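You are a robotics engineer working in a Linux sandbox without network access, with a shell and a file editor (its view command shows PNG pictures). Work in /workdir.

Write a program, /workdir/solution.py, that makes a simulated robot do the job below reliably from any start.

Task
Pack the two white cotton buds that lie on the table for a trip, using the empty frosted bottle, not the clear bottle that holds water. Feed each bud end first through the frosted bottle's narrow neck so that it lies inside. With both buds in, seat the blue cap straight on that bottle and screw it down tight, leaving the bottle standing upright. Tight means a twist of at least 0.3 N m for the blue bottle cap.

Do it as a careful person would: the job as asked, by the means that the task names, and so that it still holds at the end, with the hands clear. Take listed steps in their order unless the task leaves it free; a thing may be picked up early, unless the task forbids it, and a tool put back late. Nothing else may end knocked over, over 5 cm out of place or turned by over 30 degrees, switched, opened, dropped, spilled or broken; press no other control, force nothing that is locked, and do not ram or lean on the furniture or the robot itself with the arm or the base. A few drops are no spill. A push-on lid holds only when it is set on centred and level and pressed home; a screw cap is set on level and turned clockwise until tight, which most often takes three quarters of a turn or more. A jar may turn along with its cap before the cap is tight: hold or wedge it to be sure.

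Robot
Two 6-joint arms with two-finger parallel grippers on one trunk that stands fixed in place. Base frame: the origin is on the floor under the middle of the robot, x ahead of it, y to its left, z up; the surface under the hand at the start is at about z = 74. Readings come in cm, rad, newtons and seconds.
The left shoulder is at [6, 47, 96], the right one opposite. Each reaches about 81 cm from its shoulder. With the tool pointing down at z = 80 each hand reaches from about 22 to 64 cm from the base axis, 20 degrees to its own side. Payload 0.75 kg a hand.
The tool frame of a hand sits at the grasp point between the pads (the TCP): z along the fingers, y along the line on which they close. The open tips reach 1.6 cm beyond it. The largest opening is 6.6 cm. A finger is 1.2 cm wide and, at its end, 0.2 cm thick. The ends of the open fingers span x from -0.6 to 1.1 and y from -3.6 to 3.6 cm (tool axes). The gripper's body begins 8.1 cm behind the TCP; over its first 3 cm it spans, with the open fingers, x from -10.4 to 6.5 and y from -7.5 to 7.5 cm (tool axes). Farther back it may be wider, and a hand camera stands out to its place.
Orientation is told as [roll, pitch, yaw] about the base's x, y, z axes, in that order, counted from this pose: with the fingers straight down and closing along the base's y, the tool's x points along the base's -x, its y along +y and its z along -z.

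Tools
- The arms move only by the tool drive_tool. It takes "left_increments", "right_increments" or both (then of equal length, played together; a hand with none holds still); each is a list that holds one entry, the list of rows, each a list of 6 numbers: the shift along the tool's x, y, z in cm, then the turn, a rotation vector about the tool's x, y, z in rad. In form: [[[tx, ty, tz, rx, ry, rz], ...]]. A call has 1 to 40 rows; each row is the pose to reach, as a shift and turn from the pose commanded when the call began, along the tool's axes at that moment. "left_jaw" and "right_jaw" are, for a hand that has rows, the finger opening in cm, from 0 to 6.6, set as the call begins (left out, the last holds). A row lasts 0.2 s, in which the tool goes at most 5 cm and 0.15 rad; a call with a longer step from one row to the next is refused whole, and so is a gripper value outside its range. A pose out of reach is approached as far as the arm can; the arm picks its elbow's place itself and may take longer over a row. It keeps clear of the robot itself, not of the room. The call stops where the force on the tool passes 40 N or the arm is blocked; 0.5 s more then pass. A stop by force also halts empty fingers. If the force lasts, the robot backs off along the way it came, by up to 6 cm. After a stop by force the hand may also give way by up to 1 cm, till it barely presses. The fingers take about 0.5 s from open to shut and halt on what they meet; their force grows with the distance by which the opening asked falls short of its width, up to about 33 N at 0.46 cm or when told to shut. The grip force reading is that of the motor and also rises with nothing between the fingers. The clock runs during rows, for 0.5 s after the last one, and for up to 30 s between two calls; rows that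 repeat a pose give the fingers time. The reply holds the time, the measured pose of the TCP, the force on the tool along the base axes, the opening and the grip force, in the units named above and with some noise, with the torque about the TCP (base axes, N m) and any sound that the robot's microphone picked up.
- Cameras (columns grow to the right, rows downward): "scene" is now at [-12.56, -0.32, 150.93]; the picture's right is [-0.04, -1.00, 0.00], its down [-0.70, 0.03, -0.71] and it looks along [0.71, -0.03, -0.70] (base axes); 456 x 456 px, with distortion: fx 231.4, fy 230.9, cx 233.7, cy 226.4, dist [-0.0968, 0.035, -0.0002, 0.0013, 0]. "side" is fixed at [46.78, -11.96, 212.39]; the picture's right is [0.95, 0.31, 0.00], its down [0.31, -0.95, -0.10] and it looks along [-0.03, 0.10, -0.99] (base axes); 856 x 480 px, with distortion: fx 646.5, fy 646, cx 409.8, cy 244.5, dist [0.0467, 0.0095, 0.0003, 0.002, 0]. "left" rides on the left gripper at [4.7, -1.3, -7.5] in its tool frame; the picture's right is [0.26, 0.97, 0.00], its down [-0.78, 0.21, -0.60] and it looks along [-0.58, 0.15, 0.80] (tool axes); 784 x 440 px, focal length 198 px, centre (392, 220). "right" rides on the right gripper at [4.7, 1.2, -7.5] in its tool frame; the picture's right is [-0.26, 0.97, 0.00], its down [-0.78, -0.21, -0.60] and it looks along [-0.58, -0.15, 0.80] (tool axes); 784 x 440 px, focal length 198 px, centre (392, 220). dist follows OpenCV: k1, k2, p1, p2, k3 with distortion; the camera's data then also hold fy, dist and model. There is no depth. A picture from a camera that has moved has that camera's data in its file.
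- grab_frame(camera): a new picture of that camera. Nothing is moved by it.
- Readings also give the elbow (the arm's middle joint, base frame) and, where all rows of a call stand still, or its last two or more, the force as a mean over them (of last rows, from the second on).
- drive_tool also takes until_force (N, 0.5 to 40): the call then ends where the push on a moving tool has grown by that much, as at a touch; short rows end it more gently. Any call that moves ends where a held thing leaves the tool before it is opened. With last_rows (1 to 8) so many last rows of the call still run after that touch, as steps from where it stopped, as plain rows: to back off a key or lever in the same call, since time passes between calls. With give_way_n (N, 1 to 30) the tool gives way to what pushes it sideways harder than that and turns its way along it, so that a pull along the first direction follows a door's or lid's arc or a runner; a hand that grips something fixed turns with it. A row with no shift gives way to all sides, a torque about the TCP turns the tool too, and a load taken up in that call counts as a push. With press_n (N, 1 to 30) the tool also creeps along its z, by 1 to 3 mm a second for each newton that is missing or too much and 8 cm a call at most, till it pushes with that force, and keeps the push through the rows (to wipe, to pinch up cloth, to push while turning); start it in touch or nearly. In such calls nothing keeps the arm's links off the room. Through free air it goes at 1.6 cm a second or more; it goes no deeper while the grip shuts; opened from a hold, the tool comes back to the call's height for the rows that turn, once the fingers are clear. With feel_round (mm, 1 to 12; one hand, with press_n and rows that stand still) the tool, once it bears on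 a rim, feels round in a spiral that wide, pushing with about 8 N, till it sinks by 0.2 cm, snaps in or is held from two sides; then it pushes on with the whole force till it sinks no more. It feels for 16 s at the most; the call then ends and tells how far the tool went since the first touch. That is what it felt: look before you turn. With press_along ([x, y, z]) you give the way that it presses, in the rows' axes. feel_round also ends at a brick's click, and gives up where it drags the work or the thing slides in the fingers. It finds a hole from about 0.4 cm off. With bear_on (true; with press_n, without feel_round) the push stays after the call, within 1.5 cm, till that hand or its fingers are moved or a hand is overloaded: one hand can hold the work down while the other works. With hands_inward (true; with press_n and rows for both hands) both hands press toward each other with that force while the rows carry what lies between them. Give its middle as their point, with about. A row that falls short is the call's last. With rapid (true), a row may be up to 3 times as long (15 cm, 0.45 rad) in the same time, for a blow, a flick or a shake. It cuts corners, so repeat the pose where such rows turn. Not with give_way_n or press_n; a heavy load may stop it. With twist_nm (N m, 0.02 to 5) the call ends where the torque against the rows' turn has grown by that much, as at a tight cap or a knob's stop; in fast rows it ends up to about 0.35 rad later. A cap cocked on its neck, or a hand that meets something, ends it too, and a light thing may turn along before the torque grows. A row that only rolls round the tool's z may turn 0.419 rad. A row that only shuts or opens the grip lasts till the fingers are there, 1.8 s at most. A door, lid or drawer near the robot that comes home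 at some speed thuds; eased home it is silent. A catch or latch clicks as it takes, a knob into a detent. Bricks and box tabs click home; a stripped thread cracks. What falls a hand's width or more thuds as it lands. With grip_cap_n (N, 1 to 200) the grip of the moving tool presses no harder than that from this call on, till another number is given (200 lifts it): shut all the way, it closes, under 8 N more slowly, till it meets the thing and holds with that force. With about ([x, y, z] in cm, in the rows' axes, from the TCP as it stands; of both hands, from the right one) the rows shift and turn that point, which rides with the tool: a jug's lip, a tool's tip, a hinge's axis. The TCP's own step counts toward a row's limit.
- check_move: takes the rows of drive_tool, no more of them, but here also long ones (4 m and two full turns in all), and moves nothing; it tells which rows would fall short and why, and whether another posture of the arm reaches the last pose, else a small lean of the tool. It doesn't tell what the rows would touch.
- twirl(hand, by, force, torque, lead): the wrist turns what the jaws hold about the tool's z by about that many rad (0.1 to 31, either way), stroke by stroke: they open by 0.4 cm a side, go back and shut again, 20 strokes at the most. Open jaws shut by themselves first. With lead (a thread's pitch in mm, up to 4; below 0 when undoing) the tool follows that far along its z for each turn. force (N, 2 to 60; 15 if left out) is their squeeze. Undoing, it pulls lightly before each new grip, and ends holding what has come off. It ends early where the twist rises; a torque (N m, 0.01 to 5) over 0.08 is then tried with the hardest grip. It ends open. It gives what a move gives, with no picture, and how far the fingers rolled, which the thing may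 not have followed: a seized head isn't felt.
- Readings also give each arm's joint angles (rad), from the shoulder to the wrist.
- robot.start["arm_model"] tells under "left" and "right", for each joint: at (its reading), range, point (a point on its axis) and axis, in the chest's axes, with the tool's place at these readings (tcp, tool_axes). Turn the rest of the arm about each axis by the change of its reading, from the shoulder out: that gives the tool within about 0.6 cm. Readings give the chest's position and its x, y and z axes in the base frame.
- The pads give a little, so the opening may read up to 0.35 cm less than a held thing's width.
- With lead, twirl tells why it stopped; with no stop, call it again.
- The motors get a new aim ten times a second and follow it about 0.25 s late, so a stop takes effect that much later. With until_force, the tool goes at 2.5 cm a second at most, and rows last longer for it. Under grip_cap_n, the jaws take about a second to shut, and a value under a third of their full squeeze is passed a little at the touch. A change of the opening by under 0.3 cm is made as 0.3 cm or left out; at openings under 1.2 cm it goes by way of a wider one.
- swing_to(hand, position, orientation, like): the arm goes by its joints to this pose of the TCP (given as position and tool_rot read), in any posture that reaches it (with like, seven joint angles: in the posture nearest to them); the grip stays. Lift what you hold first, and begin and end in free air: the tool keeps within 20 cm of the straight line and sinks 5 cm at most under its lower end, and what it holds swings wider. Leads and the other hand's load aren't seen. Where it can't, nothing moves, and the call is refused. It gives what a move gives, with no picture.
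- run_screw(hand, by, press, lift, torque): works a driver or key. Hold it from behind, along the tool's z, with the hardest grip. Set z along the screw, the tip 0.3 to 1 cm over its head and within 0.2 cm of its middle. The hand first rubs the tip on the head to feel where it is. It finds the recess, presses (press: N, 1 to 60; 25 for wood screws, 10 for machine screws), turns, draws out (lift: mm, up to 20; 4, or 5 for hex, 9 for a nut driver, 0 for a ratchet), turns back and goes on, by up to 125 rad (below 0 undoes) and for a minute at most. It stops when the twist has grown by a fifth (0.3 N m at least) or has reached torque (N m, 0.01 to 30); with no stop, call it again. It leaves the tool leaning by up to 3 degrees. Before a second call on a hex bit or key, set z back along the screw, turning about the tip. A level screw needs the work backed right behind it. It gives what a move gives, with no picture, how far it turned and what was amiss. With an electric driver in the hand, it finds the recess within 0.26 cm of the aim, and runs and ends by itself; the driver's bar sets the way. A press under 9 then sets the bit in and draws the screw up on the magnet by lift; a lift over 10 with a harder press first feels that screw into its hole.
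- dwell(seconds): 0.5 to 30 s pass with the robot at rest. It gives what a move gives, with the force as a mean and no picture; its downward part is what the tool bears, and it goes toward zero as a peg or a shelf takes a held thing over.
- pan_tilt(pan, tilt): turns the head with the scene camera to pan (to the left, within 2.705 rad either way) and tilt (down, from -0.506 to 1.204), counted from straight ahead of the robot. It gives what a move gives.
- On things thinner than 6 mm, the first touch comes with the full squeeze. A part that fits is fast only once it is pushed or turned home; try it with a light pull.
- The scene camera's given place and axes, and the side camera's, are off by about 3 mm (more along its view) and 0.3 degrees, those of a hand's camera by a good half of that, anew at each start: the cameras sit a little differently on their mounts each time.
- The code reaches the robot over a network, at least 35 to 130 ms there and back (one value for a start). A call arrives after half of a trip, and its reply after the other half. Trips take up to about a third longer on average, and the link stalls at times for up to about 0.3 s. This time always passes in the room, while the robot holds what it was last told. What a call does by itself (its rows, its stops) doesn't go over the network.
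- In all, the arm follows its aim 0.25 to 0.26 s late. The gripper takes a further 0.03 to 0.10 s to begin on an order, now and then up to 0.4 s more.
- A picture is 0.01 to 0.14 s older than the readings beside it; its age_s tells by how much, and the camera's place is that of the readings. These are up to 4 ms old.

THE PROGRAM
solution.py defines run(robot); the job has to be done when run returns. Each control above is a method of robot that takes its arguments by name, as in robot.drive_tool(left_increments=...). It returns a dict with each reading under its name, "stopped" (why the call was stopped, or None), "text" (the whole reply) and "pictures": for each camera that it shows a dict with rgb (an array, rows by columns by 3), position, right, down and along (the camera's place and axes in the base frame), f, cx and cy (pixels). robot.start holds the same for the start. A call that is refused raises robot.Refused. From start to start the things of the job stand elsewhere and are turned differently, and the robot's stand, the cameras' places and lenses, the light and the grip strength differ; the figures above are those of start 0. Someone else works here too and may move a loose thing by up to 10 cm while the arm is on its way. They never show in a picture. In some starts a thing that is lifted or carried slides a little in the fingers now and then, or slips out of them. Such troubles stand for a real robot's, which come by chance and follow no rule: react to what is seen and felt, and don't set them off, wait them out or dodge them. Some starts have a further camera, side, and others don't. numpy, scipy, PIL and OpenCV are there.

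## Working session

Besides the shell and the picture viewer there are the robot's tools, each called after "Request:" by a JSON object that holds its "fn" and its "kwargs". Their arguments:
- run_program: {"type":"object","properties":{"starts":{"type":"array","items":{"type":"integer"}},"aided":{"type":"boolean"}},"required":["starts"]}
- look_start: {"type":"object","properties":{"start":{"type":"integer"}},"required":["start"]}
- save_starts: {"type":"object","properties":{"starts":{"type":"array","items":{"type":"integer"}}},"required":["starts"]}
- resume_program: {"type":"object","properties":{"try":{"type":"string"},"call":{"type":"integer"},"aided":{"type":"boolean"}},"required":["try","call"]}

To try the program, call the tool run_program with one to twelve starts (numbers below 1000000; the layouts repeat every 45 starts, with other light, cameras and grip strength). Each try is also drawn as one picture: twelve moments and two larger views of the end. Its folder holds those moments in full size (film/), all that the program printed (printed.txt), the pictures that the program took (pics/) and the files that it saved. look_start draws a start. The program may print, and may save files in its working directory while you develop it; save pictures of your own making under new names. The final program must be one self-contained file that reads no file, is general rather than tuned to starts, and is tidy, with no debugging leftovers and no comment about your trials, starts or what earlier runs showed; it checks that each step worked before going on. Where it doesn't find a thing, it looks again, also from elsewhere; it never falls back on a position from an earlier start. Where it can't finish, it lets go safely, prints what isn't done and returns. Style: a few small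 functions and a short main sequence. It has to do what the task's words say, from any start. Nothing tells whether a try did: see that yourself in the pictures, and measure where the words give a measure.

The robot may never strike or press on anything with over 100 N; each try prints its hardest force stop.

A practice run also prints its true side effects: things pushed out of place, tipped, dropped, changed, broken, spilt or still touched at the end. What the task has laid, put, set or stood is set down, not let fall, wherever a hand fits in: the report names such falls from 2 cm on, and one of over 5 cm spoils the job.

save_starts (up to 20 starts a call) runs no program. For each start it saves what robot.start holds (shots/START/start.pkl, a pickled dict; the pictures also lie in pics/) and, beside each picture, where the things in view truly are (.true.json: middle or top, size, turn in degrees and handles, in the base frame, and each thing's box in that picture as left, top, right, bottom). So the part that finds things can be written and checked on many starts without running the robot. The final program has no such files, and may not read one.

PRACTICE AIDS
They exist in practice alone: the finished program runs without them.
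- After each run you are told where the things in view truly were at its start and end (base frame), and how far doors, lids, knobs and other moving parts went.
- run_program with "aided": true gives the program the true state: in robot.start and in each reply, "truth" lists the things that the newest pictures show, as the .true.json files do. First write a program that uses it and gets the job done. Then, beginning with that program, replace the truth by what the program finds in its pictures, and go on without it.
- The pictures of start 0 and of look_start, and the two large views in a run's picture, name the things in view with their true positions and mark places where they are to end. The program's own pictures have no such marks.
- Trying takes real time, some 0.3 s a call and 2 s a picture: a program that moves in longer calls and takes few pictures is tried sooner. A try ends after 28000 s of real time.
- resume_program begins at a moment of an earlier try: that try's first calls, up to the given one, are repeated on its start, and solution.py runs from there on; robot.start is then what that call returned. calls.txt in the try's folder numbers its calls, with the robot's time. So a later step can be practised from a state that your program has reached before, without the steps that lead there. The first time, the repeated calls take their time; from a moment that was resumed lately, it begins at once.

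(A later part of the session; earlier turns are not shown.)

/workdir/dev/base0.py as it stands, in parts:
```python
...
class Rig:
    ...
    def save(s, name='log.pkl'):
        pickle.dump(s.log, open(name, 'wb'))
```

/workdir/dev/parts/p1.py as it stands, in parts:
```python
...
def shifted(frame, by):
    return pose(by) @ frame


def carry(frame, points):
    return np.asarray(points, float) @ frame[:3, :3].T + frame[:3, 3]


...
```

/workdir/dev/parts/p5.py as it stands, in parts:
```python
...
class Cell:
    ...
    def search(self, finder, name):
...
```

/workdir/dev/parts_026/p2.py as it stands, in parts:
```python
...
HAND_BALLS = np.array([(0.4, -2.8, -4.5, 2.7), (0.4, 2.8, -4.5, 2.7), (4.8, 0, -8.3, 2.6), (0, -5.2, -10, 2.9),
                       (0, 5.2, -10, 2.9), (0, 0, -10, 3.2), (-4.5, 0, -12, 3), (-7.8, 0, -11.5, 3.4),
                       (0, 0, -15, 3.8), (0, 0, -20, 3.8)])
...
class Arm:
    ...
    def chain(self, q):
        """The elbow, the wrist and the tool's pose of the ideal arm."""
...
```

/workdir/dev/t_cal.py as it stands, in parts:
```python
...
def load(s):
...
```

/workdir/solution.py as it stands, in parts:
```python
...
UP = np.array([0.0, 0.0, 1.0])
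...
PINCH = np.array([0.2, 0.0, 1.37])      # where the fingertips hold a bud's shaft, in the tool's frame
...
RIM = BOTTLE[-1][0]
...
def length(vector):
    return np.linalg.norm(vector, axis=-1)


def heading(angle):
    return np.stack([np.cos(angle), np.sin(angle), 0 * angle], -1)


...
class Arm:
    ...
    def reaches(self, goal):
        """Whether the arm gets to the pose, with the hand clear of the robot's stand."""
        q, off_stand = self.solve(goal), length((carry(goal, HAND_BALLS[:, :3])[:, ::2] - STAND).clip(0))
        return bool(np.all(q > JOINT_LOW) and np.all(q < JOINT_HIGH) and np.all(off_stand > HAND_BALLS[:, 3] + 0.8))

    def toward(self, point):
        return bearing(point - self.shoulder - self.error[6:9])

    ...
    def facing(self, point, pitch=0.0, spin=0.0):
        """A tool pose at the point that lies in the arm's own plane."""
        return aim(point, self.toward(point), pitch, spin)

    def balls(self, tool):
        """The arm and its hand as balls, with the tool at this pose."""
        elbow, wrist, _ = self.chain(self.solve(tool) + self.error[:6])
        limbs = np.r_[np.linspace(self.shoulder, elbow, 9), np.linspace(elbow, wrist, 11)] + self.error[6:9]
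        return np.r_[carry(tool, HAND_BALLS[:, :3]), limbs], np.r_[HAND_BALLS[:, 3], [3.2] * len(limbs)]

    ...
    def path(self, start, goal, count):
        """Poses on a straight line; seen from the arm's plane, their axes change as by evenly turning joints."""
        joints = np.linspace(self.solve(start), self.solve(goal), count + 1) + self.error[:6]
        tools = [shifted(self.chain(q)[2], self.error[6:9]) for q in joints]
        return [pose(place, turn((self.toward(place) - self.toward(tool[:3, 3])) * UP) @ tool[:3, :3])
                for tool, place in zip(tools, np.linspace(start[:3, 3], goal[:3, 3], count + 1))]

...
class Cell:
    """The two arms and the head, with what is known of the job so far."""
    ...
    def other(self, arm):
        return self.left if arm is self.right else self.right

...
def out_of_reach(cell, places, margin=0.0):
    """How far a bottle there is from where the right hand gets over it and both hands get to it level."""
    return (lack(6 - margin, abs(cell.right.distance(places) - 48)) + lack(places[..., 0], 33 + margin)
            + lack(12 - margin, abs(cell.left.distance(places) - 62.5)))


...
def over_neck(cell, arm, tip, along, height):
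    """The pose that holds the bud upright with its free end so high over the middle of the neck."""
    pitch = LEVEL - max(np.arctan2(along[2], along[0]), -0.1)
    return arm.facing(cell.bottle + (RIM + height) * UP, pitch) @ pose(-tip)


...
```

Request:
{"fn": "run_program", "kwargs": {"starts": [312,313,314,315,316,317,318,319,320,321,322,323]}}

```text
start 312: the program ran to its end; ended at 477 s after 262 calls; force stops 0; side effects: none; picture: runs/027_start312/film.png
truly, at the start (base frame, cm): cotton bud middle [40.0, -7.3, 74.2], turned -125.0 degrees; frosted bottle middle [31.5, -13.9, 82.1], turned 6.0 degrees; cotton bud middle [25.3, 1.0, 74.2], turned 158.0 degrees; blue bottle cap middle [35.0, -31.2, 74.8], turned -180.0 degrees; wipe pack lid middle [64.5, 36.5, 79.0], turned to -0.0 degrees (shut 0.0, open 150.0)
truly, at the end (base frame, cm): cotton bud middle [31.2, -14.0, 77.1], turned -176.0 degrees; frosted bottle middle [31.2, -14.0, 82.1], turned 1.0 degrees; cotton bud middle [32.1, -13.1, 77.9], turned -141.0 degrees; blue bottle cap middle [31.2, -14.0, 89.9], turned 157.0 degrees; battery middle [50.5, -56.0, 74.5], turned 90.0 degrees; battery middle [53.0, -56.0, 74.5], turned -100.0 degrees; used battery box middle [48.0, -65.5, 76.2], turned -180.0 degrees
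truly, parts that move: wipe pack lid turns from 0 (shut) to 150 (open) degrees: -0 at the start, -0 to -0 on the way, -0 at the end
Both buds are in the bottle and the cap is tight.

start 313: the program ran to its end; ended at 380 s after 215 calls; force stops 0; side effects: none; picture: runs/027_start313/film.png
truly, at the start (base frame, cm): cotton bud middle [27.4, 7.1, 74.2], turned 72.0 degrees; frosted bottle middle [38.0, -14.6, 82.1], turned -100.0 degrees; cotton bud middle [26.3, 17.1, 74.2], turned 0.0 degrees; blue bottle cap middle [26.5, -13.0, 74.8], turned 180.0 degrees; white bottle cap middle [51.5, 2.0, 74.8], turned 180.0 degrees
truly, at the end (base frame, cm): cotton bud middle [37.9, -15.1, 77.8], turned 103.0 degrees; frosted bottle middle [37.5, -14.2, 82.1], turned -101.0 degrees; cotton bud middle [37.6, -13.9, 77.2], turned 162.0 degrees; blue bottle cap middle [37.5, -14.2, 89.9], turned -121.0 degrees; used battery box middle [53.0, -60.5, 76.2], turned 180.0 degrees; battery middle [55.5, -51.0, 74.5], turned 90.0 degrees; battery middle [58.0, -51.0, 74.5], turned -100.0 degrees
truly, parts that move: wipe pack lid turns from 0 (shut) to 150 (open) degrees: -0 at the start, -0 to -0 on the way, -0 at the end
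Both buds are in the bottle and the cap is tight.

start 314: the program ran to its end; ended at 443 s after 249 calls; force stops 0; side effects: none; picture: runs/027_start314/film.png
truly, at the start (base frame, cm): cotton bud middle [32.4, 11.3, 74.2], turned -124.0 degrees; frosted bottle middle [41.8, -3.6, 82.1], turned 19.0 degrees; cotton bud middle [40.4, 27.7, 74.2], turned -146.0 degrees; blue bottle cap middle [35.0, -12.5, 74.8], turned 180.0 degrees
truly, at the end (base frame, cm): cotton bud middle [42.8, -3.8, 78.0], turned -28.0 degrees; frosted bottle middle [41.7, -2.9, 82.1], turned 54.0 degrees; cotton bud middle [41.7, -2.9, 77.1], turned 174.0 degrees; battery middle [50.5, -56.0, 74.5], turned 90.0 degrees; battery middle [53.0, -56.0, 74.5], turned -100.0 degrees; used battery box middle [48.0, -65.5, 76.2], turned 180.0 degrees
truly, parts that move: wipe pack lid turns from 0 (shut) to 150 (open) degrees: -0 at the start, -0 to -0 on the way, -0 at the end
Both buds are in the bottle and the cap is tight.

start 315: the program ran to its end; ended at 582 s after 325 calls; force stops 1, the hardest at 40 N; side effects: none; picture: runs/027_start315/film.png
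truly, at the start (base frame, cm): cotton bud middle [48.7, -3.8, 74.2], turned 92.0 degrees; frosted bottle middle [62.5, -16.5, 82.1], turned -78.0 degrees; cotton bud middle [53.5, 16.1, 74.2], turned 40.0 degrees; blue bottle cap middle [50.8, -18.0, 74.8], turned -180.0 degrees
truly, at the end (base frame, cm): cotton bud middle [61.9, -16.9, 77.2], turned 52.0 degrees; frosted bottle middle [62.2, -17.0, 82.1], turned -74.0 degrees; cotton bud middle [63.0, -16.3, 77.8], turned -140.0 degrees; battery middle [50.5, -56.0, 74.5], turned 90.0 degrees; battery middle [53.0, -56.0, 74.5], turned -100.0 degrees; used battery box middle [48.0, -65.5, 76.2], turned -180.0 degrees
truly, parts that move: wipe pack lid turns from 0 (shut) to 150 (open) degrees: -0 at the start, -0 to -0 on the way, -0 at the end
the left arm fell short: stopped in row 2 (left hand): the force on the tool passed its limit at 40 N (the readings are from after the stop) (hand on the other arm)
Both buds are in the bottle and the cap is tight.

start 316: the program ran to its end; ended at 492 s after 277 calls; force stops 0; side effects: none; picture: runs/027_start316/film.png
truly, at the start (base frame, cm): cotton bud middle [54.5, -0.5, 74.2], turned 122.0 degrees; frosted bottle middle [49.0, -9.7, 82.1], turned -31.0 degrees; cotton bud middle [58.2, 8.7, 74.2], turned -145.0 degrees; blue bottle cap middle [53.4, -18.0, 74.8], turned -180.0 degrees
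truly, at the end (base frame, cm): cotton bud middle [49.6, -11.2, 77.9], turned 127.0 degrees; frosted bottle middle [49.6, -12.5, 82.1], turned -21.0 degrees; cotton bud middle [48.9, -13.2, 77.8], turned -173.0 degrees; battery middle [50.5, -56.0, 74.5], turned 90.0 degrees; battery middle [53.0, -56.0, 74.5], turned -100.0 degrees; used battery box middle [48.0, -65.5, 76.2], turned -180.0 degrees; blue bottle cap middle [49.6, -12.5, 89.9], turned 60.0 degrees
truly, parts that move: wipe pack lid turns from 0 (shut) to 150 (open) degrees: -0 at the start, -0 to -0 on the way, -0 at the end; flat remote power key slides from 0 (shut) to 1 (open) mm: -0 at the start, -0 to -0 on the way, -0 at the end
Both buds are in the bottle and the cap is tight.

start 317: the program ran to its end; ended at 532 s after 296 calls; force stops 0; side effects: none; picture: runs/027_start317/film.png
truly, at the start (base frame, cm): cotton bud middle [42.1, 10.6, 74.2], turned 109.0 degrees; frosted bottle middle [54.3, 4.9, 82.1], turned -162.0 degrees; cotton bud middle [63.4, 27.8, 74.2], turned -83.0 degrees; blue bottle cap middle [49.7, -8.0, 74.8], turned -180.0 degrees
truly, at the end (base frame, cm): cotton bud middle [54.0, 6.2, 77.8], turned -61.0 degrees; frosted bottle middle [54.3, 5.2, 82.1], turned -157.0 degrees; cotton bud middle [54.7, 5.3, 77.2], turned -88.0 degrees; used battery box middle [48.0, -55.5, 76.2], turned -180.0 degrees; battery middle [50.5, -46.0, 74.5], turned 90.0 degrees; battery middle [53.0, -46.0, 74.5], turned -100.0 degrees; wipe pack lid middle [64.5, 46.5, 79.0], turned to -0.0 degrees (shut 0.0, open 150.0)
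truly, parts that move: wipe pack lid turns from 0 (shut) to 150 (open) degrees: -0 at the start, -0 to -0 on the way, -0 at the end
Both buds are in the bottle and the cap is tight.

start 318: the program ran to its end; ended at 469 s after 248 calls; force stops 0; side effects: none; picture: runs/027_start318/film.png
truly, at the start (base frame, cm): cotton bud middle [45.0, -4.3, 74.2], turned 40.0 degrees; frosted bottle middle [55.9, -2.8, 82.1], turned 80.0 degrees; cotton bud middle [31.8, 18.3, 74.2], turned 93.0 degrees; blue bottle cap middle [40.0, -14.3, 74.8], turned 180.0 degrees
truly, at the end (base frame, cm): cotton bud middle [56.0, -3.3, 77.2], turned -134.0 degrees; frosted bottle middle [55.9, -3.2, 82.1], turned 101.0 degrees; cotton bud middle [56.2, -1.8, 77.9], turned 68.0 degrees; used battery box middle [53.0, -55.5, 76.2], turned 180.0 degrees; battery middle [55.5, -46.0, 74.5], turned 90.0 degrees; battery middle [58.0, -46.0, 74.5], turned -100.0 degrees
truly, parts that move: wipe pack lid turns from 0 (shut) to 150 (open) degrees: -0 at the start, -0 to -0 on the way, -0 at the end
Both buds are in the bottle and the cap is tight.

start 319: the program ran to its end; ended at 418 s after 238 calls; force stops 0; side effects: none; picture: runs/027_start319/film.png
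truly, at the start (base frame, cm): cotton bud middle [46.2, 15.2, 74.2], turned 118.0 degrees; frosted bottle middle [40.0, -15.4, 82.1], turned 55.0 degrees; cotton bud middle [30.8, 20.7, 74.2], turned 158.0 degrees; blue bottle cap middle [31.2, -13.0, 74.8], turned 180.0 degrees
truly, at the end (base frame, cm): cotton bud middle [39.3, -15.0, 77.7], turned 81.0 degrees; frosted bottle middle [39.3, -14.3, 82.1], turned 71.0 degrees; cotton bud middle [38.3, -15.1, 77.9], turned 18.0 degrees; blue bottle cap middle [39.3, -14.3, 89.9], turned 47.0 degrees; used battery box middle [53.0, -60.5, 76.2], turned 180.0 degrees; battery middle [55.5, -51.0, 74.5], turned 90.0 degrees
truly, parts that move: wipe pack lid turns from 0 (shut) to 150 (open) degrees: -0 at the start, -0 to -0 on the way, -0 at the end
Both buds are in the bottle and the cap is tight.

start 320: the program ran to its end; ended at 447 s after 246 calls; force stops 0; side effects: none; picture: runs/027_start320/film.png
truly, at the start (base frame, cm): cotton bud middle [49.2, 19.2, 74.2], turned 78.0 degrees; frosted bottle middle [52.8, 1.4, 82.1], turned -171.0 degrees; cotton bud middle [48.8, 28.3, 74.2], turned 142.0 degrees; blue bottle cap middle [35.0, -3.4, 74.8], turned 180.0 degrees
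truly, at the end (base frame, cm): cotton bud middle [52.5, 1.6, 77.1], turned -122.0 degrees; frosted bottle middle [52.5, 1.6, 82.1], turned -152.0 degrees; cotton bud middle [53.0, 1.4, 77.3], turned -122.0 degrees; battery middle [50.5, -51.0, 74.5], turned 90.0 degrees; used battery box middle [48.0, -60.5, 76.2], turned 180.0 degrees; battery middle [53.0, -51.0, 74.5], turned -100.0 degrees
truly, parts that move: wipe pack lid turns from 0 (shut) to 150 (open) degrees: -0 at the start, -0 to -0 on the way, -0 at the end
Both buds are in the bottle and the cap is tight.

start 321: the program ran to its end; ended at 497 s after 282 calls; force stops 0; side effects: none; picture: runs/027_start321/film.png
truly, at the start (base frame, cm): cotton bud middle [39.9, 10.3, 74.2], turned -44.0 degrees; frosted bottle middle [51.4, 7.5, 82.1], turned -56.0 degrees; cotton bud middle [29.2, 18.2, 74.2], turned 129.0 degrees; blue bottle cap middle [36.9, -13.0, 74.8], turned 180.0 degrees
truly, at the end (base frame, cm): cotton bud middle [51.1, 7.4, 77.1], turned 22.0 degrees; frosted bottle middle [51.1, 7.4, 82.1], turned -37.0 degrees; cotton bud middle [51.0, 7.9, 77.2], turned -159.0 degrees
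truly, parts that move: wipe pack lid turns from 0 (shut) to 150 (open) degrees: -0 at the start, -0 to -0 on the way, -0 at the end
Both buds are in the bottle and the cap is tight.

start 322: the program ran to its end; ended at 494 s after 280 calls; force stops 0; side effects: none; picture: runs/027_start322/film.png
truly, at the start (base frame, cm): cotton bud middle [48.2, -2.4, 74.2], turned -111.0 degrees; frosted bottle middle [48.8, -16.6, 82.1], turned 141.0 degrees; cotton bud middle [35.9, 11.9, 74.2], turned -59.0 degrees; blue bottle cap middle [35.0, -26.0, 74.8], turned -180.0 degrees; white bottle cap middle [60.0, -11.0, 74.8], turned -180.0 degrees
truly, at the end (base frame, cm): cotton bud middle [50.3, -16.2, 78.0], turned 59.0 degrees; frosted bottle middle [48.9, -16.7, 82.1], turned 147.0 degrees; cotton bud middle [49.8, -15.5, 78.0], turned 42.0 degrees; blue bottle cap middle [48.9, -16.7, 89.9], turned 48.0 degrees; used battery box middle [48.0, -60.5, 76.2], turned -180.0 degrees; battery middle [50.5, -51.0, 74.5], turned 90.0 degrees; battery middle [53.0, -51.0, 74.5], turned -100.0 degrees
truly, parts that move: wipe pack lid turns from 0 (shut) to 150 (open) degrees: -0 at the start, -0 to -0 on the way, -0 at the end
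the fingers did not shut on the bud
Both buds are in the bottle and the cap is tight.

start 323: the program ran to its end; ended at 448 s after 259 calls; force stops 0; side effects: none; picture: runs/027_start323/film.png
truly, at the start (base frame, cm): cotton bud middle [25.9, 6.7, 74.2], turned 94.0 degrees; frosted bottle middle [30.9, -9.2, 82.1], turned 81.0 degrees; cotton bud middle [31.8, 16.2, 74.2], turned 89.0 degrees; blue bottle cap middle [27.6, -23.0, 74.8], turned 180.0 degrees; white bottle cap middle [52.6, -8.0, 74.8], turned 180.0 degrees
truly, at the end (base frame, cm): cotton bud middle [31.9, -8.3, 77.9], turned -147.0 degrees; frosted bottle middle [30.9, -9.0, 82.1], turned 94.0 degrees; cotton bud middle [30.7, -7.7, 77.9], turned -106.0 degrees; blue bottle cap middle [30.9, -9.0, 89.9], turned 36.0 degrees
truly, parts that move: wipe pack lid turns from 0 (shut) to 150 (open) degrees: -0 at the start, -0 to -0 on the way, -0 at the end
Both buds are in the bottle and the cap is tight.
```

```bash
cd /workdir && cmp solution.py dev/final_027.py; cat runs/027_start315/printed.txt; ls runs/027_start315/pics | grep png | tr '\n' ' '; echo; ls runs/027_start315/film; sed -n 45,235p runs/027_start315/calls.txt | cut -c1-120 | paste - - - - | column -t | cut -c1-170
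```

```text
the left arm fell short: stopped in row 2 (left hand): the force on the tool passed its limit at 40 N (the readings are from after the stop) (hand on the other arm)
Both buds are in the bottle and the cap is tight.
000_left.png 000_right.png 000_scene.png 000_side.png 004_scene.png 007_left.png 011_left.png 014_left.png 018_left.png 021_left.png 025_left.png 030_right.png 033_right.png 037_right.png 041_right.png 044_right.png 048_right.png 050_scene.png 051_scene.png 052_scene.png 053_scene.png 056_right.png 063_scene.png 068_scene.png 082_scene.png 087_left.png 102_left.png 109_right.png 117_right.png 121_right.png 128_scene.png 129_scene.png 132_left.png 138_left.png 153_left.png 160_right.png 166_right.png 182_scene.png 183_scene.png 186_left.png 192_left.png 205_left.png 212_right.png 217_right.png 222_right.png 226_right.png 232_scene.png 233_scene.png 236_right.png 238_scene.png 239_scene.png 240_scene.png 244_right.png 252_right.png 268_left.png 273_scene.png 277_scene.png 282_right.png 297_right.png 306_right.png 337_right.png 339_scene.png 340_scene.png 343_right.png 349_scene.png 353_scene.png 363_scene.png 
00_0s.png
01_47s.png
02_75s.png
03_108s.png
04_158s.png
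05_232s.png
06_291s.png
07_367s.png
08_410s.png
09_481s.png
10_533s.png
11_582s.pngbash: column: command not found
```

View /workdir/runs/027_start315/film.png

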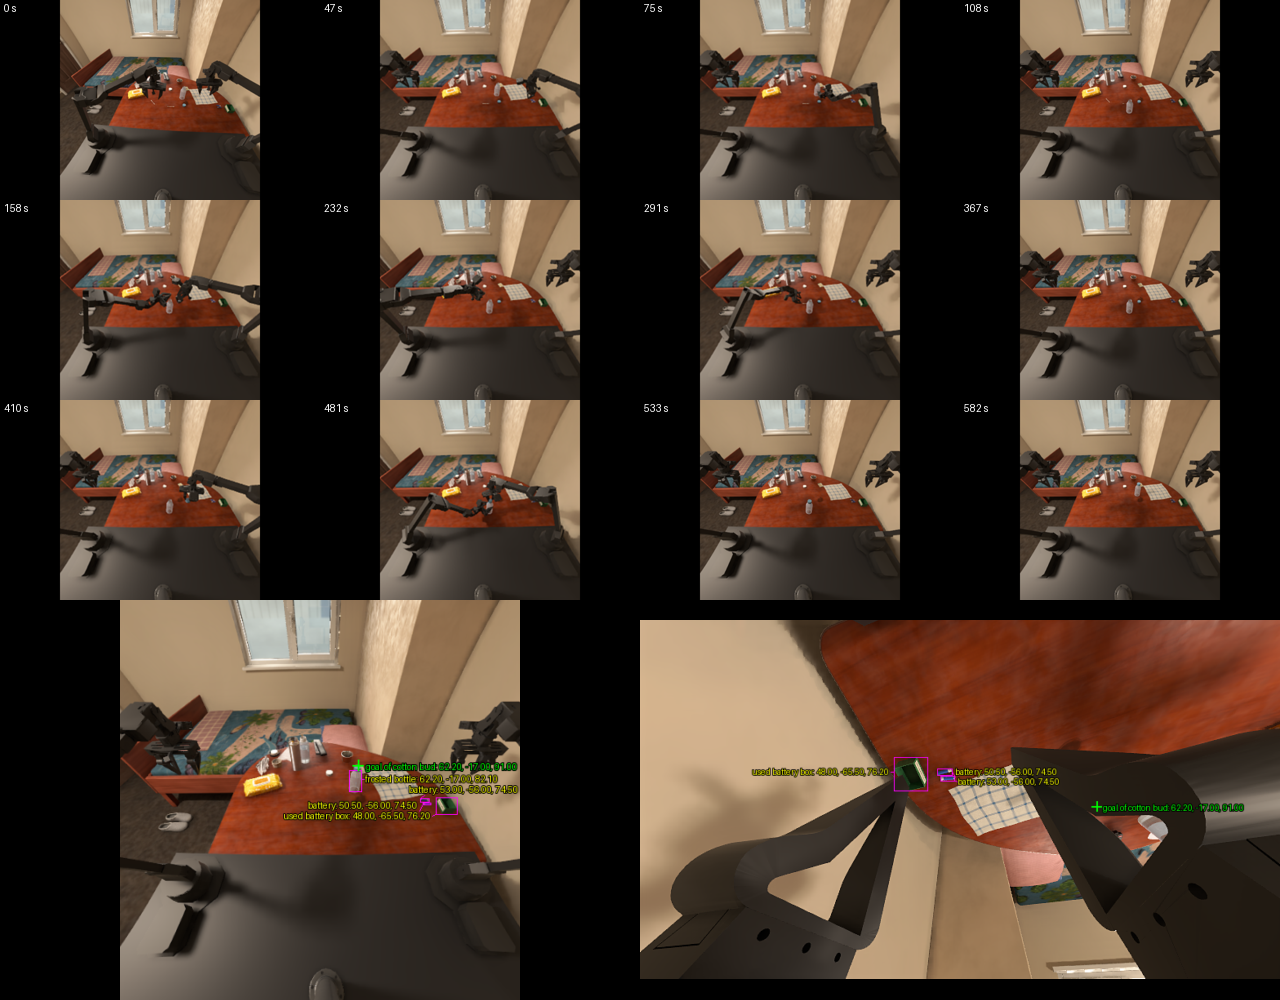

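```bash
cd /workdir && python - <<'E'
from PIL import Image
import numpy as np
r='runs/027_start315/pics/'
ims=[np.array(Image.open(r+n+'.png').convert('RGB')) for n in ('153_left','160_right','166_right','117_right')]
Image.fromarray(np.vstack([np.hstack(ims[:2]),np.hstack(ims[2:])])).save('/tmp/a.png')
E
sed -n 118,172p runs/027_start315/calls.txt | cut -c1-100 | paste - - - -; cat runs/027_start315/pics/160_right.json; cat runs/027_start315/pics/166_right.json
```

```text
118 204.1 s drive_tool	119 206.3 s drive_tool	120 208.4 s drive_tool	121 209.4 s drive_tool
122 212.8 s drive_tool	123 214.9 s drive_tool	124 215.9 s drive_tool	125 218.3 s drive_tool
126 220.5 s drive_tool	127 221.5 s dwell	128 221.6 s grab_frame	129 224.8 s drive_tool
130 231.8 s drive_tool	131 233.6 s drive_tool	132 237.4 s drive_tool	133 238.4 s dwell
134 238.5 s grab_frame	135 241.4 s drive_tool	136 242.7 s drive_tool	137 244.1 s drive_tool
138 245.2 s dwell	139 245.2 s grab_frame	140 247.6 s drive_tool	141 248.5 s drive_tool
142 250.1 s drive_tool	143 251.8 s swing_to	144 252.6 s swing_to	145 254.2 s drive_tool
146 261.0 s drive_tool	147 264.7 s drive_tool	148 266.9 s drive_tool	149 267.9 s drive_tool
150 269.7 s drive_tool	151 273.1 s drive_tool	152 275.5 s swing_to	153 275.6 s grab_frame
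154 275.9 s grab_frame	155 277.6 s swing_to	156 278.7 s dwell	157 278.8 s grab_frame
158 280.4 s swing_to	159 286.6 s drive_tool	160 290.1 s drive_tool	161 291.2 s dwell
162 291.3 s grab_frame	163 293.9 s drive_tool	164 295.3 s drive_tool	165 297.5 s drive_tool
166 299.1 s drive_tool	167 300.1 s drive_tool	168 303.4 s drive_tool	169 304.9 s drive_tool
170 305.9 s drive_tool	171 308.5 s drive_tool	172 310.7 s drive_tool	
{"position": [27.77, -17.95, 105.89], "right": [-0.5857, 0.8015, 0.1208], "down": [0.5636, 0.2957, 0.7714], "along": [0.5826, 0.5199, -0.6248], "f": 198.5, "cx": 392.0, "cy": 220.0, "age_s": 0.049}{"position": [27.81, -17.86, 105.94], "right": [-0.5863, 0.801, 0.1215], "down": [0.5618, 0.2939, 0.7733], "along": [0.5836, 0.5216, -0.6223], "f": 198.5, "cx": 392.0, "cy": 220.0, "age_s": 0.044}
```

View /tmp/a.png

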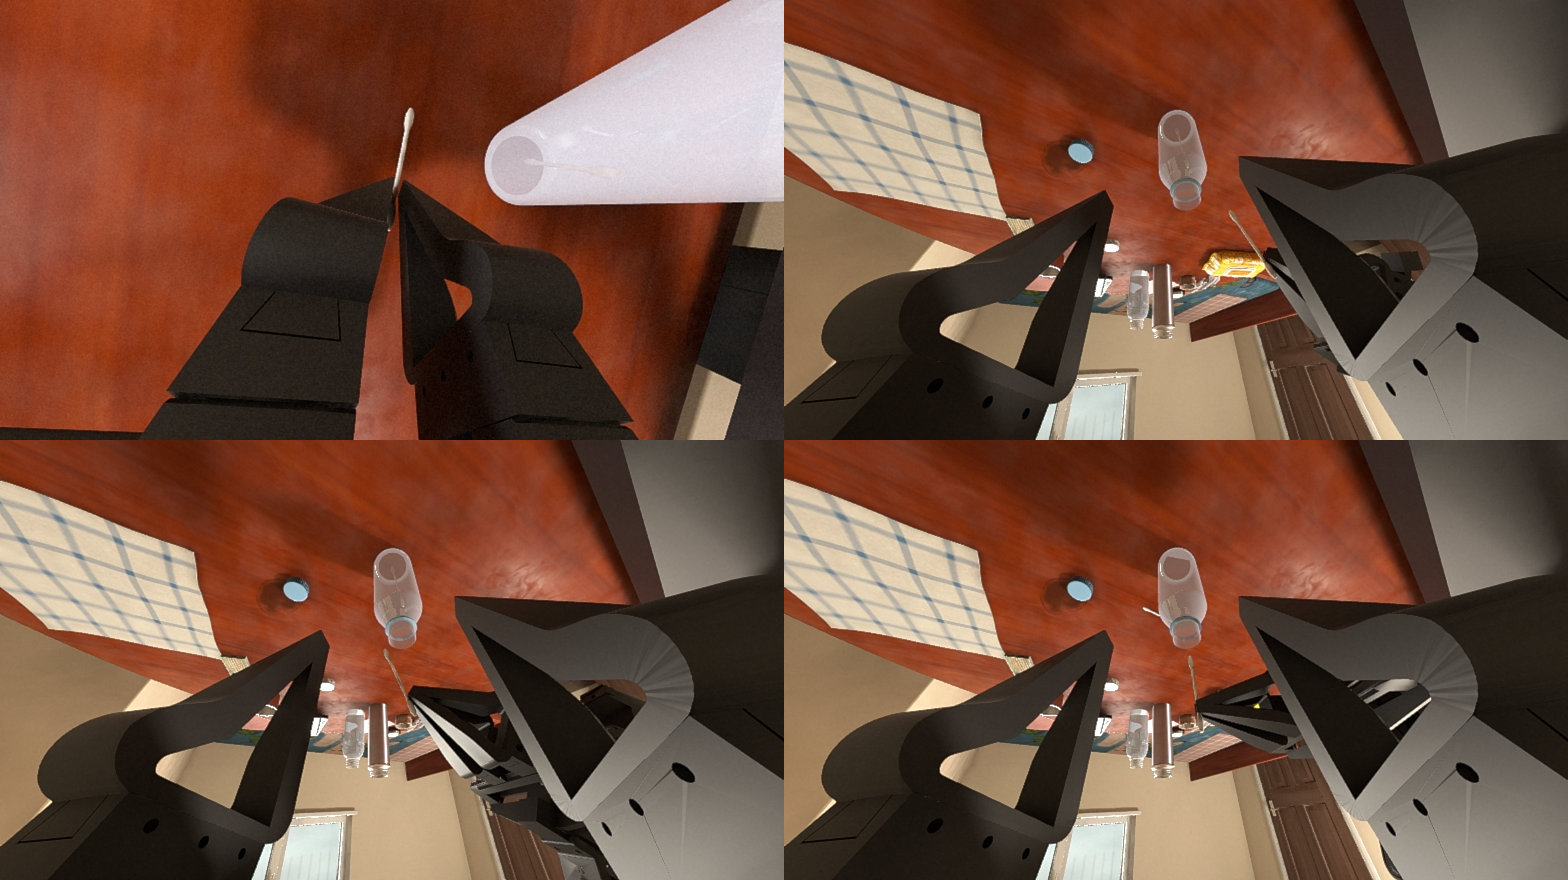

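```bash
cd /workdir/dev && cat parts/dbg.py; grep -n 'DBG' parts/p*.py | cut -c1-190; sed -n 60,80p ../runs/025_start211/log.txt | cut -c1-220
```

```text
# ---- development wrapper
import pickle, traceback, os, time
np.set_printoptions(suppress=True, linewidth=250, precision=2)
_S = {"clock": 0, "n": 0, "calls": 0, "log": []}
def note(*a):
    with open("log.txt", "a") as f:
        print("%6.1f #%d" % (_S["clock"], _S["calls"]), *[round(float(x), 3) if isinstance(x, (float, np.floating)) else x for x in a], file=f)
def keep(view, name):
    _S["n"] += 1; view.tag = "%03d_%s" % (_S["n"], name); os.makedirs("v", exist_ok=True)
    cv2.imwrite("v/%s.png" % view.tag, view.rgb[..., ::-1])
    pickle.dump({k: (v > 0.5 if k == "open" else v) for k, v in view.__dict__.items() if k not in ("rgb", "wood", "grain", "white", "pale", "blue")} | {"truth": _S.get("truth"), "open": np.packbits(view.open > 0.5)}, open("v/%s.pkl" % view.tag, "wb"))
    note("view", view.tag, *["%s %s" % (t["name"].split()[-1], t["centre"]) + (" t%s" % t["tilt"] if t.get("tilt") else "") + (" y%s" % t["yaw"] if "cap" in t["name"] or "bottle" in t["name"] else "") for t in sorted(_S.get("truth") or [], key=lambda t: t["name"]) if t["name"] in ("cotton bud", "frosted bottle", "blue bottle cap")])
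def mark(view, name, points):
    with open("marks.txt", "a") as f:
        print(getattr(view, "tag", "x"), name, *np.round(view.project(np.array(points)).ravel(), 2), file=f)
def picture(name, image):
    cv2.imwrite("%s_%d.png" % (name, _S["n"]), np.asarray(image, np.uint8))
class _Spy:
    def __init__(s, r): s.r, s.start, s.Refused = r, r.start, r.Refused
    def __getattr__(s, n):
        def f(**k):
            _S["calls"] += 1
            r = getattr(s.r, n)(**k)
            _S["clock"] = r.get("clock", _S["clock"])
            t = r.get("truth")
            if n == "grab_frame": _S["truth"] = t.get("things") if isinstance(t, dict) else t
            _S["log"].append((n, k, {a: b for a, b in r.items() if a != "pictures"}))
            extra = [l for l in r["text"].split("\n") if l and not l.startswith(("left_", "right_", "chest", "head", "clock", "taken")) and "allow" not in l]
            if r.get("stopped") or extra: note("  >>", n, r.get("stopped"), extra)
            return r
        return f
_run = run
def run(robot):
    t = time.time()
    try:
        _run(_Spy(robot))
    except Exception:
        note(traceback.format_exc()); print(traceback.format_exc()[-500:])
    note("END", time.time() - t)
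    pickle.dump(_S["log"], open("log.pkl", "wb"))
parts/p2.py:214:        note("line", self.name, goal[:3, 3], "err", self.pose[:3, 3] - goal[:3, 3], gap(self.pose, goal)[1], "q", self.joints)  # DBG
parts/p2.py:228:            note("  settle", self.pose[:3, 3] - goal[:3, 3], gap(self.pose, goal)[1], "need", need * 1000, "pull", pull * 1000, "fr", friction[1] * 1000)  # DBG
parts/p2.py:265:        keep(view, self.name)  # DBG
parts/p4.py:103:        note("bottle?", place, frame[:3, 3], share, seen.any() and np.percentile(view.sample(view.pale, wall)[seen], 20))  # DBG
parts/p4.py:104:        mark(view, "bottle", carry(frame, outline(BOTTLE, view.eye - frame[:3, 3])[0]))  # DBG
parts/p4.py:118:        note("cap?", place, frame[:3, 3], share, np.percentile(view.sample(view.blue, body), 75))  # DBG
parts/p4.py:119:        mark(view, "cap", carry(frame, outline(CAP, view.eye - frame[:3, 3])[0]))  # DBG
parts/p4.py:130:    note("cap on?", top - wall, frame[2, 3] - TABLE, share)  # DBG
parts/p4.py:188:        note("bud?", middle, along, best[index], size)  # DBG
parts/p4.py:220:    note("held?", scores[best], angle[best], offset[best], size, carry(np.linalg.inv(tool), middle + way * size / 2), way @ tool[:3, :3])  # DBG
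parts/p4.py:221:    mark(view, "held", [middle + way * size / 2, middle - way * size / 2, carry(tool, PINCH)])  # DBG
parts/p4.py:234:    note("held cap", (np.linalg.inv(usual) @ frame)[:3, 3], share)  # DBG
parts/p4.py:235:    mark(view, "cap", carry(frame, outline(CAP, carry(np.linalg.inv(frame), view.eye))[0]))  # DBG
parts/p4.py:244:    note("ring", start, 0, frame[:3, 3], share)  # DBG
parts/p4.py:245:    mark(view, "ring", carry(frame, outline(BOTTLE, view.eye - frame[:3, 3])[0]))  # DBG
parts/p4.py:256:    note("ring under", frame[:3, 3] - bottle, share)  # DBG
parts/p4.py:257:    mark(view, "ring", carry(frame, outline(RING, view.eye - frame[:3, 3])[0]))  # DBG
parts/p5.py:34:        keep(view, "scene")  # DBG
parts/p5.py:66:    keep(overview, "scene")  # DBG
parts/p5.py:73:    note("agreement", agreement)  # DBG
parts/p5.py:79:        note("error", arm.name, np.degrees(arm.error[:6]), arm.error[6:])  # DBG
parts/p5.py:111:    note("check", scores[length(places - cell.bottle) < 1.0].max(), scores.max())  # DBG
parts/p5.py:124:    picture("free", free * 255)  # DBG
parts/p5.py:179:        note("hover", arm.name, far, angle, tool[:3, 3], tool[:3, 2], arm.solve(tool))  # DBG
parts/p5.py:208:    note("bottle grip", opening, arm.reading("finger_force"))  # DBG
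parts/p5.py:220:    note("place", arm.name, places[best], rate(places)[best], room[best], way[best])  # DBG
parts/p5.py:287:        note("on table", arm.pose[:3, 3] - tool[:3, 3], arm.reading("wrist_force"))  # DBG
parts/p5.py:297:    arm.look()  # DBG
parts/p5.py:314:    note("pinched", arm.pose[:3, 3] - tool[:3, 3], arm.opening, arm.reading("finger_force"))  # DBG
parts/p5.py:344:        note("miss", miss, way)  # DBG
parts/p5.py:364:    cell.other(arm).look()  # DBG
parts/p5.py:407:    note("cap grip", opening, arm.reading("finger_force"), arm.pose[:3, 3] - tool[:3, 3])  # DBG
parts/p5.py:474:    note("felt", depth - CAP_GRIP, arm.reading("wrist_force"))  # DBG
parts/p5.py:475:    arm.look()  # DBG
parts/p5.py:487:        note("down", radius, arm.pose[:3, 3] - rim[:3, 3], arm.reading("wrist_force"))  # DBG
parts/p5.py:492:    note("pressed", arm.pose[:3, 3] - rim[:3, 3], arm.reading("wrist_force"))  # DBG
parts/p5.py:493:    arm.look()  # DBG
parts/p5.py:525:            note("twist", arm.joints[5], twists[-1])  # DBG
parts/p5.py:540:        note("stroke", tight, arm.height - CAP_GRIP, arm.joints[5], arm.reading("wrist_torque"))  # DBG
parts/p5.py:541:        arm.look()  # DBG
parts/p6.py:22:        note("STEP", step.__name__)  # DBG
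parts/p6.py:27:            note("TROUBLE", trouble, "" if isinstance(trouble, Trouble) else traceback.format_exc())  # DBG
 119.9 #76 line left [44.82 29.91 75.85] err [0.04 0.12 0.03] 0.003 q [ 0.44  0.59  1.8  -0.04  0.74  0.9 ]
 119.9 #76 on table [0.04 0.12 0.28] [1.2, 0.3, 5.5]
 121.5 #77 line left [44.82 29.91 75.53] err [-0.1   0.07  0.03] 0.005 q [ 0.45  0.6   1.8  -0.04  0.73  0.9 ]
 121.5 #77 on table [-0.1   0.07 -0.04] [-13.6, 7.6, 8.9]
 123.1 #78 line left [44.82 29.91 75.21] err [-0.04  0.03  0.34] 0.004 q [ 0.45  0.6   1.79 -0.04  0.73  0.9 ]
 123.1 #78 on table [-0.04  0.03 -0.05] [-15.4, 8.0, 14.6]
 128.5 #81 line left [44.82 29.91 75.24] err [ 0.15 -0.03  0.29] 0.006 q [ 0.45  0.6   1.79 -0.04  0.73  0.9 ]
 128.5 #81 on table [ 0.15 -0.03 -0.07] [3.6, -0.9, 11.2]
 132.1 #83 pinched [ 0.11 -0.06  0.01] 0.0 17.3
 132.1 #83 TROUBLE the fingers did not shut on the bud 
 132.1 #83 STEP let_go
 139.1 #86 line left [ 45.02  29.75 103.  ] err [ 0.08 -0.03 -0.03] 0.004 q [ 0.45  0.23  1.38 -0.04  1.52  0.9 ]
 140.5 #87 STEP pack_bud
 140.5 #88 view 024_scene bud [35.0, -0.1, 74.2] bud [39.0, 22.8, 74.2] bottle [47.2, -13.4, 82.1] y-162.0
 140.5 #88 bottle? [ 47.  -12.8  74. ] [ 46.98 -12.93  74.  ] 1.0 0.734
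 140.5 #89 view 025_scene bud [35.0, -0.1, 74.2] bud [39.0, 22.8, 74.2] bottle [47.2, -13.4, 82.1] y-162.0
 140.5 #89 bud? [39.   23.06 74.23] [0.87 0.5  0.  ] 0.393 7.85
 140.5 #89 bud? [35.02  0.3  74.23] [-0.57  0.82  0.  ] 0.289 7.55
 144.5 #90 line left [ 40.74  24.05 103.  ] err [-0.01 -0.14 -0.22] 0.005 q [ 0.62  0.2   1.43 -0.04  1.5   1.1 ]
 147.9 #91 line left [40.74 24.05 82.1 ] err [0.   0.03 0.11] 0.008 q [ 0.62  0.43  1.81 -0.04  0.88  1.1 ]
 149.0 #93 view 026_left cap [31.1, -13.0, 74.8] y-180.0 bud [35.0, -0.1, 74.2] bud [39.0, 22.8, 74.2] bottle [47.2, -13.4, 82.1] y-162.0
```

```bash
cd /workdir/dev && cat > t_room.py <<'E'
import sys, pickle, glob, types, numpy as np
sys.path.insert(0,'/workdir'); import solution as S
from solution import *
start=pickle.load(open(sorted(glob.glob('/workdir/shots/*/start.pkl'))[0],'rb'))
cell=Cell(types.SimpleNamespace(start=start))
def room(a,ta,b,tb):
    (m,r),(n,s)=a.balls(ta),b.balls(tb)
    return (length(m[:,None]-n)-r[:,None]-s).min()
if __name__=='__main__':
  for xy in [(39.5,-6),(34,-8),(35,-12),(42,-12),(48,-15),(45,-8),(34,-2)]:
    cell.bottle=np.array([*xy,74.]); print(xy,'oor',out_of_reach(cell,cell.bottle))
    for arm in cell.arms:
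        w=cell.other(arm); back=-heading(w.toward(cell.bottle))
        spots=[(far,p,w.facing(cell.bottle+(RIM+9)*UP+far*back,p)) for far in (9,13,17,21,25) for p in (.25,.5,.75)]
        spots=[s for s in spots if w.reaches(s[2])][:3]
        for far,p,spot in spots:
            out=[]
            for lean in (0,.2,.35,.5,.6,.77,.9,1.1,1.3):
                along=np.array([np.cos(lean),0,np.sin(lean)]); tip=PINCH+5.5*along
                out.append(min(room(arm,over_neck(cell,arm,tip,along,h),w,spot) for h in (2.5,0,-2,-3.7)))
            print('  ',arm.name,'watch',far,p,np.round(out,1))
E
python t_room.py
```

```text
(39.5, -6) oor 0.0
   left watch 9 0.25 [ 6.3  5.8  4.8  2.9  1.7 -0.3 -1.6 -2.6 -2.3]
   left watch 9 0.5 [7.  6.5 6.1 5.6 4.5 2.7 1.6 0.6 0.5]
   left watch 9 0.75 [7.4 7.1 6.8 6.5 6.2 5.9 5.  4.  2.8]
   right watch 9 0.25 [ 6.3  5.8  4.8  2.9  1.7 -0.3 -1.6 -2.6 -2.3]
   right watch 9 0.5 [7.  6.5 6.1 5.6 4.5 2.7 1.6 0.6 0.5]
   right watch 9 0.75 [7.4 7.1 6.8 6.5 6.2 5.9 5.  4.  2.8]
(34, -8) oor 0.0
   left watch 9 0.25 [ 7.2  6.7  5.3  3.4  2.1  0.  -1.4 -2.8 -2.5]
   left watch 9 0.5 [7.9 7.4 7.  6.2 5.  3.1 1.8 0.4 0.1]
   left watch 9 0.75 [8.4 8.  7.7 7.4 7.1 6.4 5.2 3.8 3.1]
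   right watch 9 0.25 [ 7.2  6.7  5.3  3.4  2.1  0.  -1.4 -2.8 -2.5]
   right watch 9 0.5 [7.9 7.4 7.  6.2 5.  3.1 1.8 0.4 0.1]
   right watch 9 0.75 [8.4 8.  7.7 7.4 7.1 6.4 5.2 3.8 3.1]
(35, -12) oor 0.0
   left watch 9 0.25 [ 6.9  6.4  5.2  3.2  2.  -0.1 -1.5 -2.7 -2.4]
   left watch 9 0.5 [7.5 7.1 6.7 6.  4.8 3.  1.7 0.4 0.3]
   left watch 9 0.75 [8.  7.7 7.4 7.  6.8 6.3 5.2 3.9 3.4]
   right watch 9 0.25 [ 6.9  6.4  5.2  3.2  2.  -0.1 -1.5 -2.7 -2.4]
   right watch 9 0.5 [7.5 7.1 6.7 6.  4.8 3.  1.7 0.4 0.3]
   right watch 9 0.75 [8.  7.7 7.4 7.  6.8 6.3 5.2 3.9 3.4]
(42, -12) oor 0.0
   left watch 9 0.25 [ 5.8  5.2  4.5  2.6  1.4 -0.5 -1.7 -2.5 -2.2]
   left watch 9 0.5 [6.4 5.9 5.5 5.1 4.1 2.4 1.4 0.7 0.1]
   left watch 9 0.75 [6.8 6.5 6.2 5.9 5.7 5.4 4.6 3.4 2.3]
   right watch 9 0.5 [6.4 5.9 5.5 5.1 4.1 2.4 1.4 0.7 0.1]
   right watch 9 0.75 [6.8 6.5 6.2 5.9 5.7 5.4 4.6 3.4 2.3]
   right watch 13 0.25 [ 9.2  8.8  7.2  5.5  4.5  3.   2.1  1.4 -0. ]
(48, -15) oor 0.38658090739622253
   left watch 9 0.25 [ 4.8  4.2  3.8  2.1  0.9 -1.  -2.  -2.3 -2.1]
   left watch 9 0.5 [ 5.4  4.9  4.5  4.2  3.3  1.9  1.2  0.9 -0.7]
   left watch 9 0.75 [5.8 5.4 5.1 4.9 4.6 3.8 3.2 2.2 1.5]
   right watch 9 0.75 [5.8 5.4 5.1 4.9 4.6 3.8 3.2 2.2 1.5]
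   right watch 13 0.5 [8.9 8.5 8.  7.5 6.7 5.6 5.1 3.4 2. ]
   right watch 13 0.75 [9.5 9.1 8.7 8.3 7.9 7.3 6.8 6.  4.9]
(45, -8) oor 1.1543289325507047
   left watch 9 0.25 [ 5.5  4.9  4.3  2.4  1.2 -0.7 -1.8 -2.4 -2.2]
   left watch 9 0.5 [ 6.1  5.6  5.2  4.9  3.8  2.2  1.3  0.8 -0.2]
   left watch 9 0.75 [6.5 6.1 5.8 5.5 5.4 4.9 4.1 3.  2. ]
   right watch 9 0.5 [ 6.1  5.6  5.2  4.9  3.8  2.2  1.3  0.8 -0.2]
   right watch 9 0.75 [6.5 6.1 5.8 5.5 5.4 4.9 4.1 3.  2. ]
   right watch 13 0.25 [ 8.9  8.4  6.9  5.3  4.3  2.8  2.   1.4 -0.3]
(34, -2) oor 0.0
   left watch 9 0.25 [ 7.3  6.8  5.4  3.5  2.2  0.1 -1.4 -2.8 -2.5]
   left watch 9 0.5 [ 8.   7.5  7.1  6.3  5.1  3.2  1.8  0.4 -0. ]
   left watch 9 0.75 [8.5 8.1 7.8 7.5 7.2 6.5 5.3 3.8 3.1]
   right watch 9 0.25 [ 7.3  6.8  5.4  3.5  2.2  0.1 -1.4 -2.8 -2.5]
   right watch 9 0.5 [ 8.   7.5  7.1  6.3  5.1  3.2  1.8  0.4 -0. ]
   right watch 9 0.75 [8.5 8.1 7.8 7.5 7.2 6.5 5.3 3.8 3.1]
```

```bash
cd /workdir/dev && cat > t_audit.py <<'E'
import sys, pickle, glob, re, types, numpy as np
from t_room import *
def balls(arm, r):
    q=np.delete(r[f'{arm.name}_joint angles'],2)
    e,w,t=arm.chain(q+arm.error[:6]); t=shifted(t,arm.error[6:9])
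    limbs=np.r_[np.linspace(arm.shoulder,e,9),np.linspace(e,w,11)]+arm.error[6:9]
    return np.r_[carry(t,HAND_BALLS[:,:3]),limbs], np.r_[HAND_BALLS[:,3],[3.2]*20], t
for run in sorted(sum((glob.glob('/workdir/runs/'+g) for g in sys.argv[1:]),[])):
    try: log=pickle.load(open(run+'/log.pkl','rb'))
    except Exception: continue
    txt=open(run+'/log.txt').read()
    for arm in cell.arms:
        m=re.search(r'error %s \[(.*?)\] \[(.*?)\]'%arm.name,txt)
        arm.error=np.r_[np.radians(np.array(m[1].split(),float)),np.array(m[2].split(),float)]
    steps=[(int(a),b) for a,b in re.findall(r'#(\d+) STEP (\w+)',txt) if b!='let_go']
    worst={}
    for i,(n,k,r) in enumerate(log):
        if 'left_joint angles' not in r: continue
        (m,a,tl),(p,b,tr)=balls(cell.left,r),balls(cell.right,r)
        d=length(m[:,None]-p)-a[:,None]-b; s=[b for a_,b in steps if a_<=i][-1][:5]
        if d.min()<worst.get(s,(99,))[0]: worst[s]=(d.min(),i+1,np.unravel_index(d.argmin(),d.shape))
    print(run[14:],'  '.join('%s %.1f #%d b%d/%d'%(s,v[0],v[1],*v[2]) for s,v in worst.items() if v[0]<12))
E
timeout 550 python t_audit.py '023_*' '024_*' '025_*'
```

```text
023_start143 pack_ 5.0 #119 b0/1  close 2.1 #253 b7/0
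023_start159 pack_ 5.4 #160 b0/1  close 1.6 #689 b1/0
023_start168 pack_ 4.7 #140 b0/1  close 2.0 #231 b7/0
023_start171 pack_ 5.2 #98 b0/1  close 2.2 #224 b7/0
023_start175 pack_ 4.7 #193 b0/1  close 2.4 #283 b7/0
023_start180 pack_ 6.4 #163 b0/1  close 2.3 #249 b7/0
023_start181 pack_ 0.2 #226 b7/7  close 1.7 #310 b7/0
023_start182 pack_ 4.7 #149 b7/7  close 1.9 #260 b7/0
023_start183 pack_ 7.0 #177 b0/1  close 2.4 #284 b7/0
023_start187 pack_ 6.5 #94 b0/1  close 1.8 #209 b7/0
023_start193 pack_ 4.7 #163 b0/1  close 2.7 #279 b7/0
023_start39 pack_ 4.9 #142 b0/1  close 2.0 #286 b7/0
024_start159 pack_ 5.4 #132 b0/1  close 1.9 #215 b7/0
024_start200 pack_ 6.4 #220 b0/1  close 2.1 #301 b7/0
024_start201 pack_ 4.8 #166 b0/1  close 2.5 #276 b7/0
024_start202 pack_ 6.8 #95 b0/1  close 1.6 #211 b7/0
024_start203 pack_ 4.9 #97 b0/1  close 2.2 #210 b7/0
024_start204 pack_ 4.0 #167 b7/7  close 2.5 #245 b7/0
024_start205 pack_ 1.4 #142 b7/7  close 2.5 #255 b7/0
024_start206 pack_ 5.1 #135 b0/1  close 2.2 #231 b7/0
024_start207 pack_ 5.0 #253 b0/1  close 2.2 #324 b7/0
024_start208 pack_ 6.5 #111 b0/1  close 2.0 #191 b7/0
024_start209 pack_ 4.5 #175 b0/1  close 3.1 #290 b7/0
024_start210 pack_ 5.0 #96 b0/1  close 2.8 #218 b7/0
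025_start207 pack_ 5.0 #140 b0/1  close 2.3 #217 b7/0
025_start211 pack_ 4.7 #120 b0/1  close 2.8 #275 b7/0
025_start212 pack_ 4.8 #141 b0/1  close 1.9 #214 b7/0
025_start213 pack_ 4.7 #99 b0/1  close 2.3 #220 b7/0
025_start214 pack_ 4.8 #115 b0/1  close 2.0 #247 b7/0
025_start215 pack_ 4.7 #116 b0/1  close 2.5 #210 b7/0
025_start216 pack_ 5.1 #102 b0/1  close 1.9 #223 b7/0
025_start217 pack_ 6.9 #140 b0/1  close 1.7 #219 b7/0
025_start218 pack_ 5.0 #138 b0/1  close 2.4 #220 b7/0
025_start219 pack_ 4.1 #170 b0/1  close 2.4 #250 b7/0
025_start222 pack_ 5.8 #100 b0/1  close 2.3 #242 b7/0
025_start252 pack_ 4.2 #124 b0/1  close 2.6 #253 b7/0
```

```bash
cd /workdir/dev && cp -r parts parts_027 && sed -n 20,36p parts/p5.py && sed -n 92,106p parts/p5.py && sed -n 322,350p parts/p5.py
```

```text
        self.holding = {}       # for a hand that holds something: the pose at which to set it down

    def other(self, arm):
        return self.left if arm is self.right else self.right

    def park(self):
        for arm in self.arms:
            arm.park()

    def overview(self):
        view = self.link.picture("scene")
        view.pose = self.head
        for arm in self.arms:
            view.hide_balls(*arm.balls(arm.pose))
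        keep(view, "scene")  # DBG
        return view



def watch_bottle(cell, arm):
    """Bring a hand's camera near the bottle and measure where it stands; gives the picture."""
    for _ in range(3):
        back = -heading(arm.toward(cell.bottle))
        spots = [arm.facing(cell.bottle + (RIM + 9) * UP + far * back, pitch)
                 for far in (9, 13, 17, 21, 25) for pitch in (0.25, 0.5, 0.75)]
        arm.line(next(filter(arm.reaches, spots), spots[-1]))
        view, expected = arm.look(), cell.bottle
        if length(see_bottle(cell, view) - expected) < 3:
            return view
    raise Trouble("the bottle does not stay in its place")


    tip, _ = find_held_bud(view, view.white, view.tool, along, 2, 0.1)
    return arm, PINCH + along * ((tip - PINCH) @ along), along


def over_neck(cell, arm, tip, along, height):
    """The pose that holds the bud upright with its free end so high over the middle of the neck."""
    pitch = LEVEL - max(np.arctan2(along[2], along[0]), -0.1)
    return arm.facing(cell.bottle + (RIM + height) * UP, pitch) @ pose(-tip)


def aim_bud(cell, arm, tip, along):
    """Bring the bud's end over the neck, guided by the other hand's camera; gives the bud's direction."""
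    watcher = cell.other(arm)
    arm.travel(shifted(over_neck(cell, arm, tip, along, 3.0), -6 * heading(arm.toward(cell.bottle))))
    before = watch_bottle(cell, watcher)
    for _ in range(4):
        arm.go(over_neck(cell, arm, tip, along, 2.5), 1.0, 0.15)
        view, free = watcher.look(), length(tip - PINCH)
        see_bottle(cell, view, 1.0)
        end, along = find_held_bud(view, thin_changes(view, before), arm.pose, along, 1, 0.7)
        tip = end + along * lack(length(end - PINCH), free)
        miss, way = carry(arm.pose, tip) - cell.bottle, arm.pose[:3, :3] @ along
        note("miss", miss, way)  # DBG
        if length(miss[:2]) < 0.45 and way[2] < -0.97:
            return way
    raise Trouble("the bud could not be brought over the neck")


def feed_bud(cell, bud):
```

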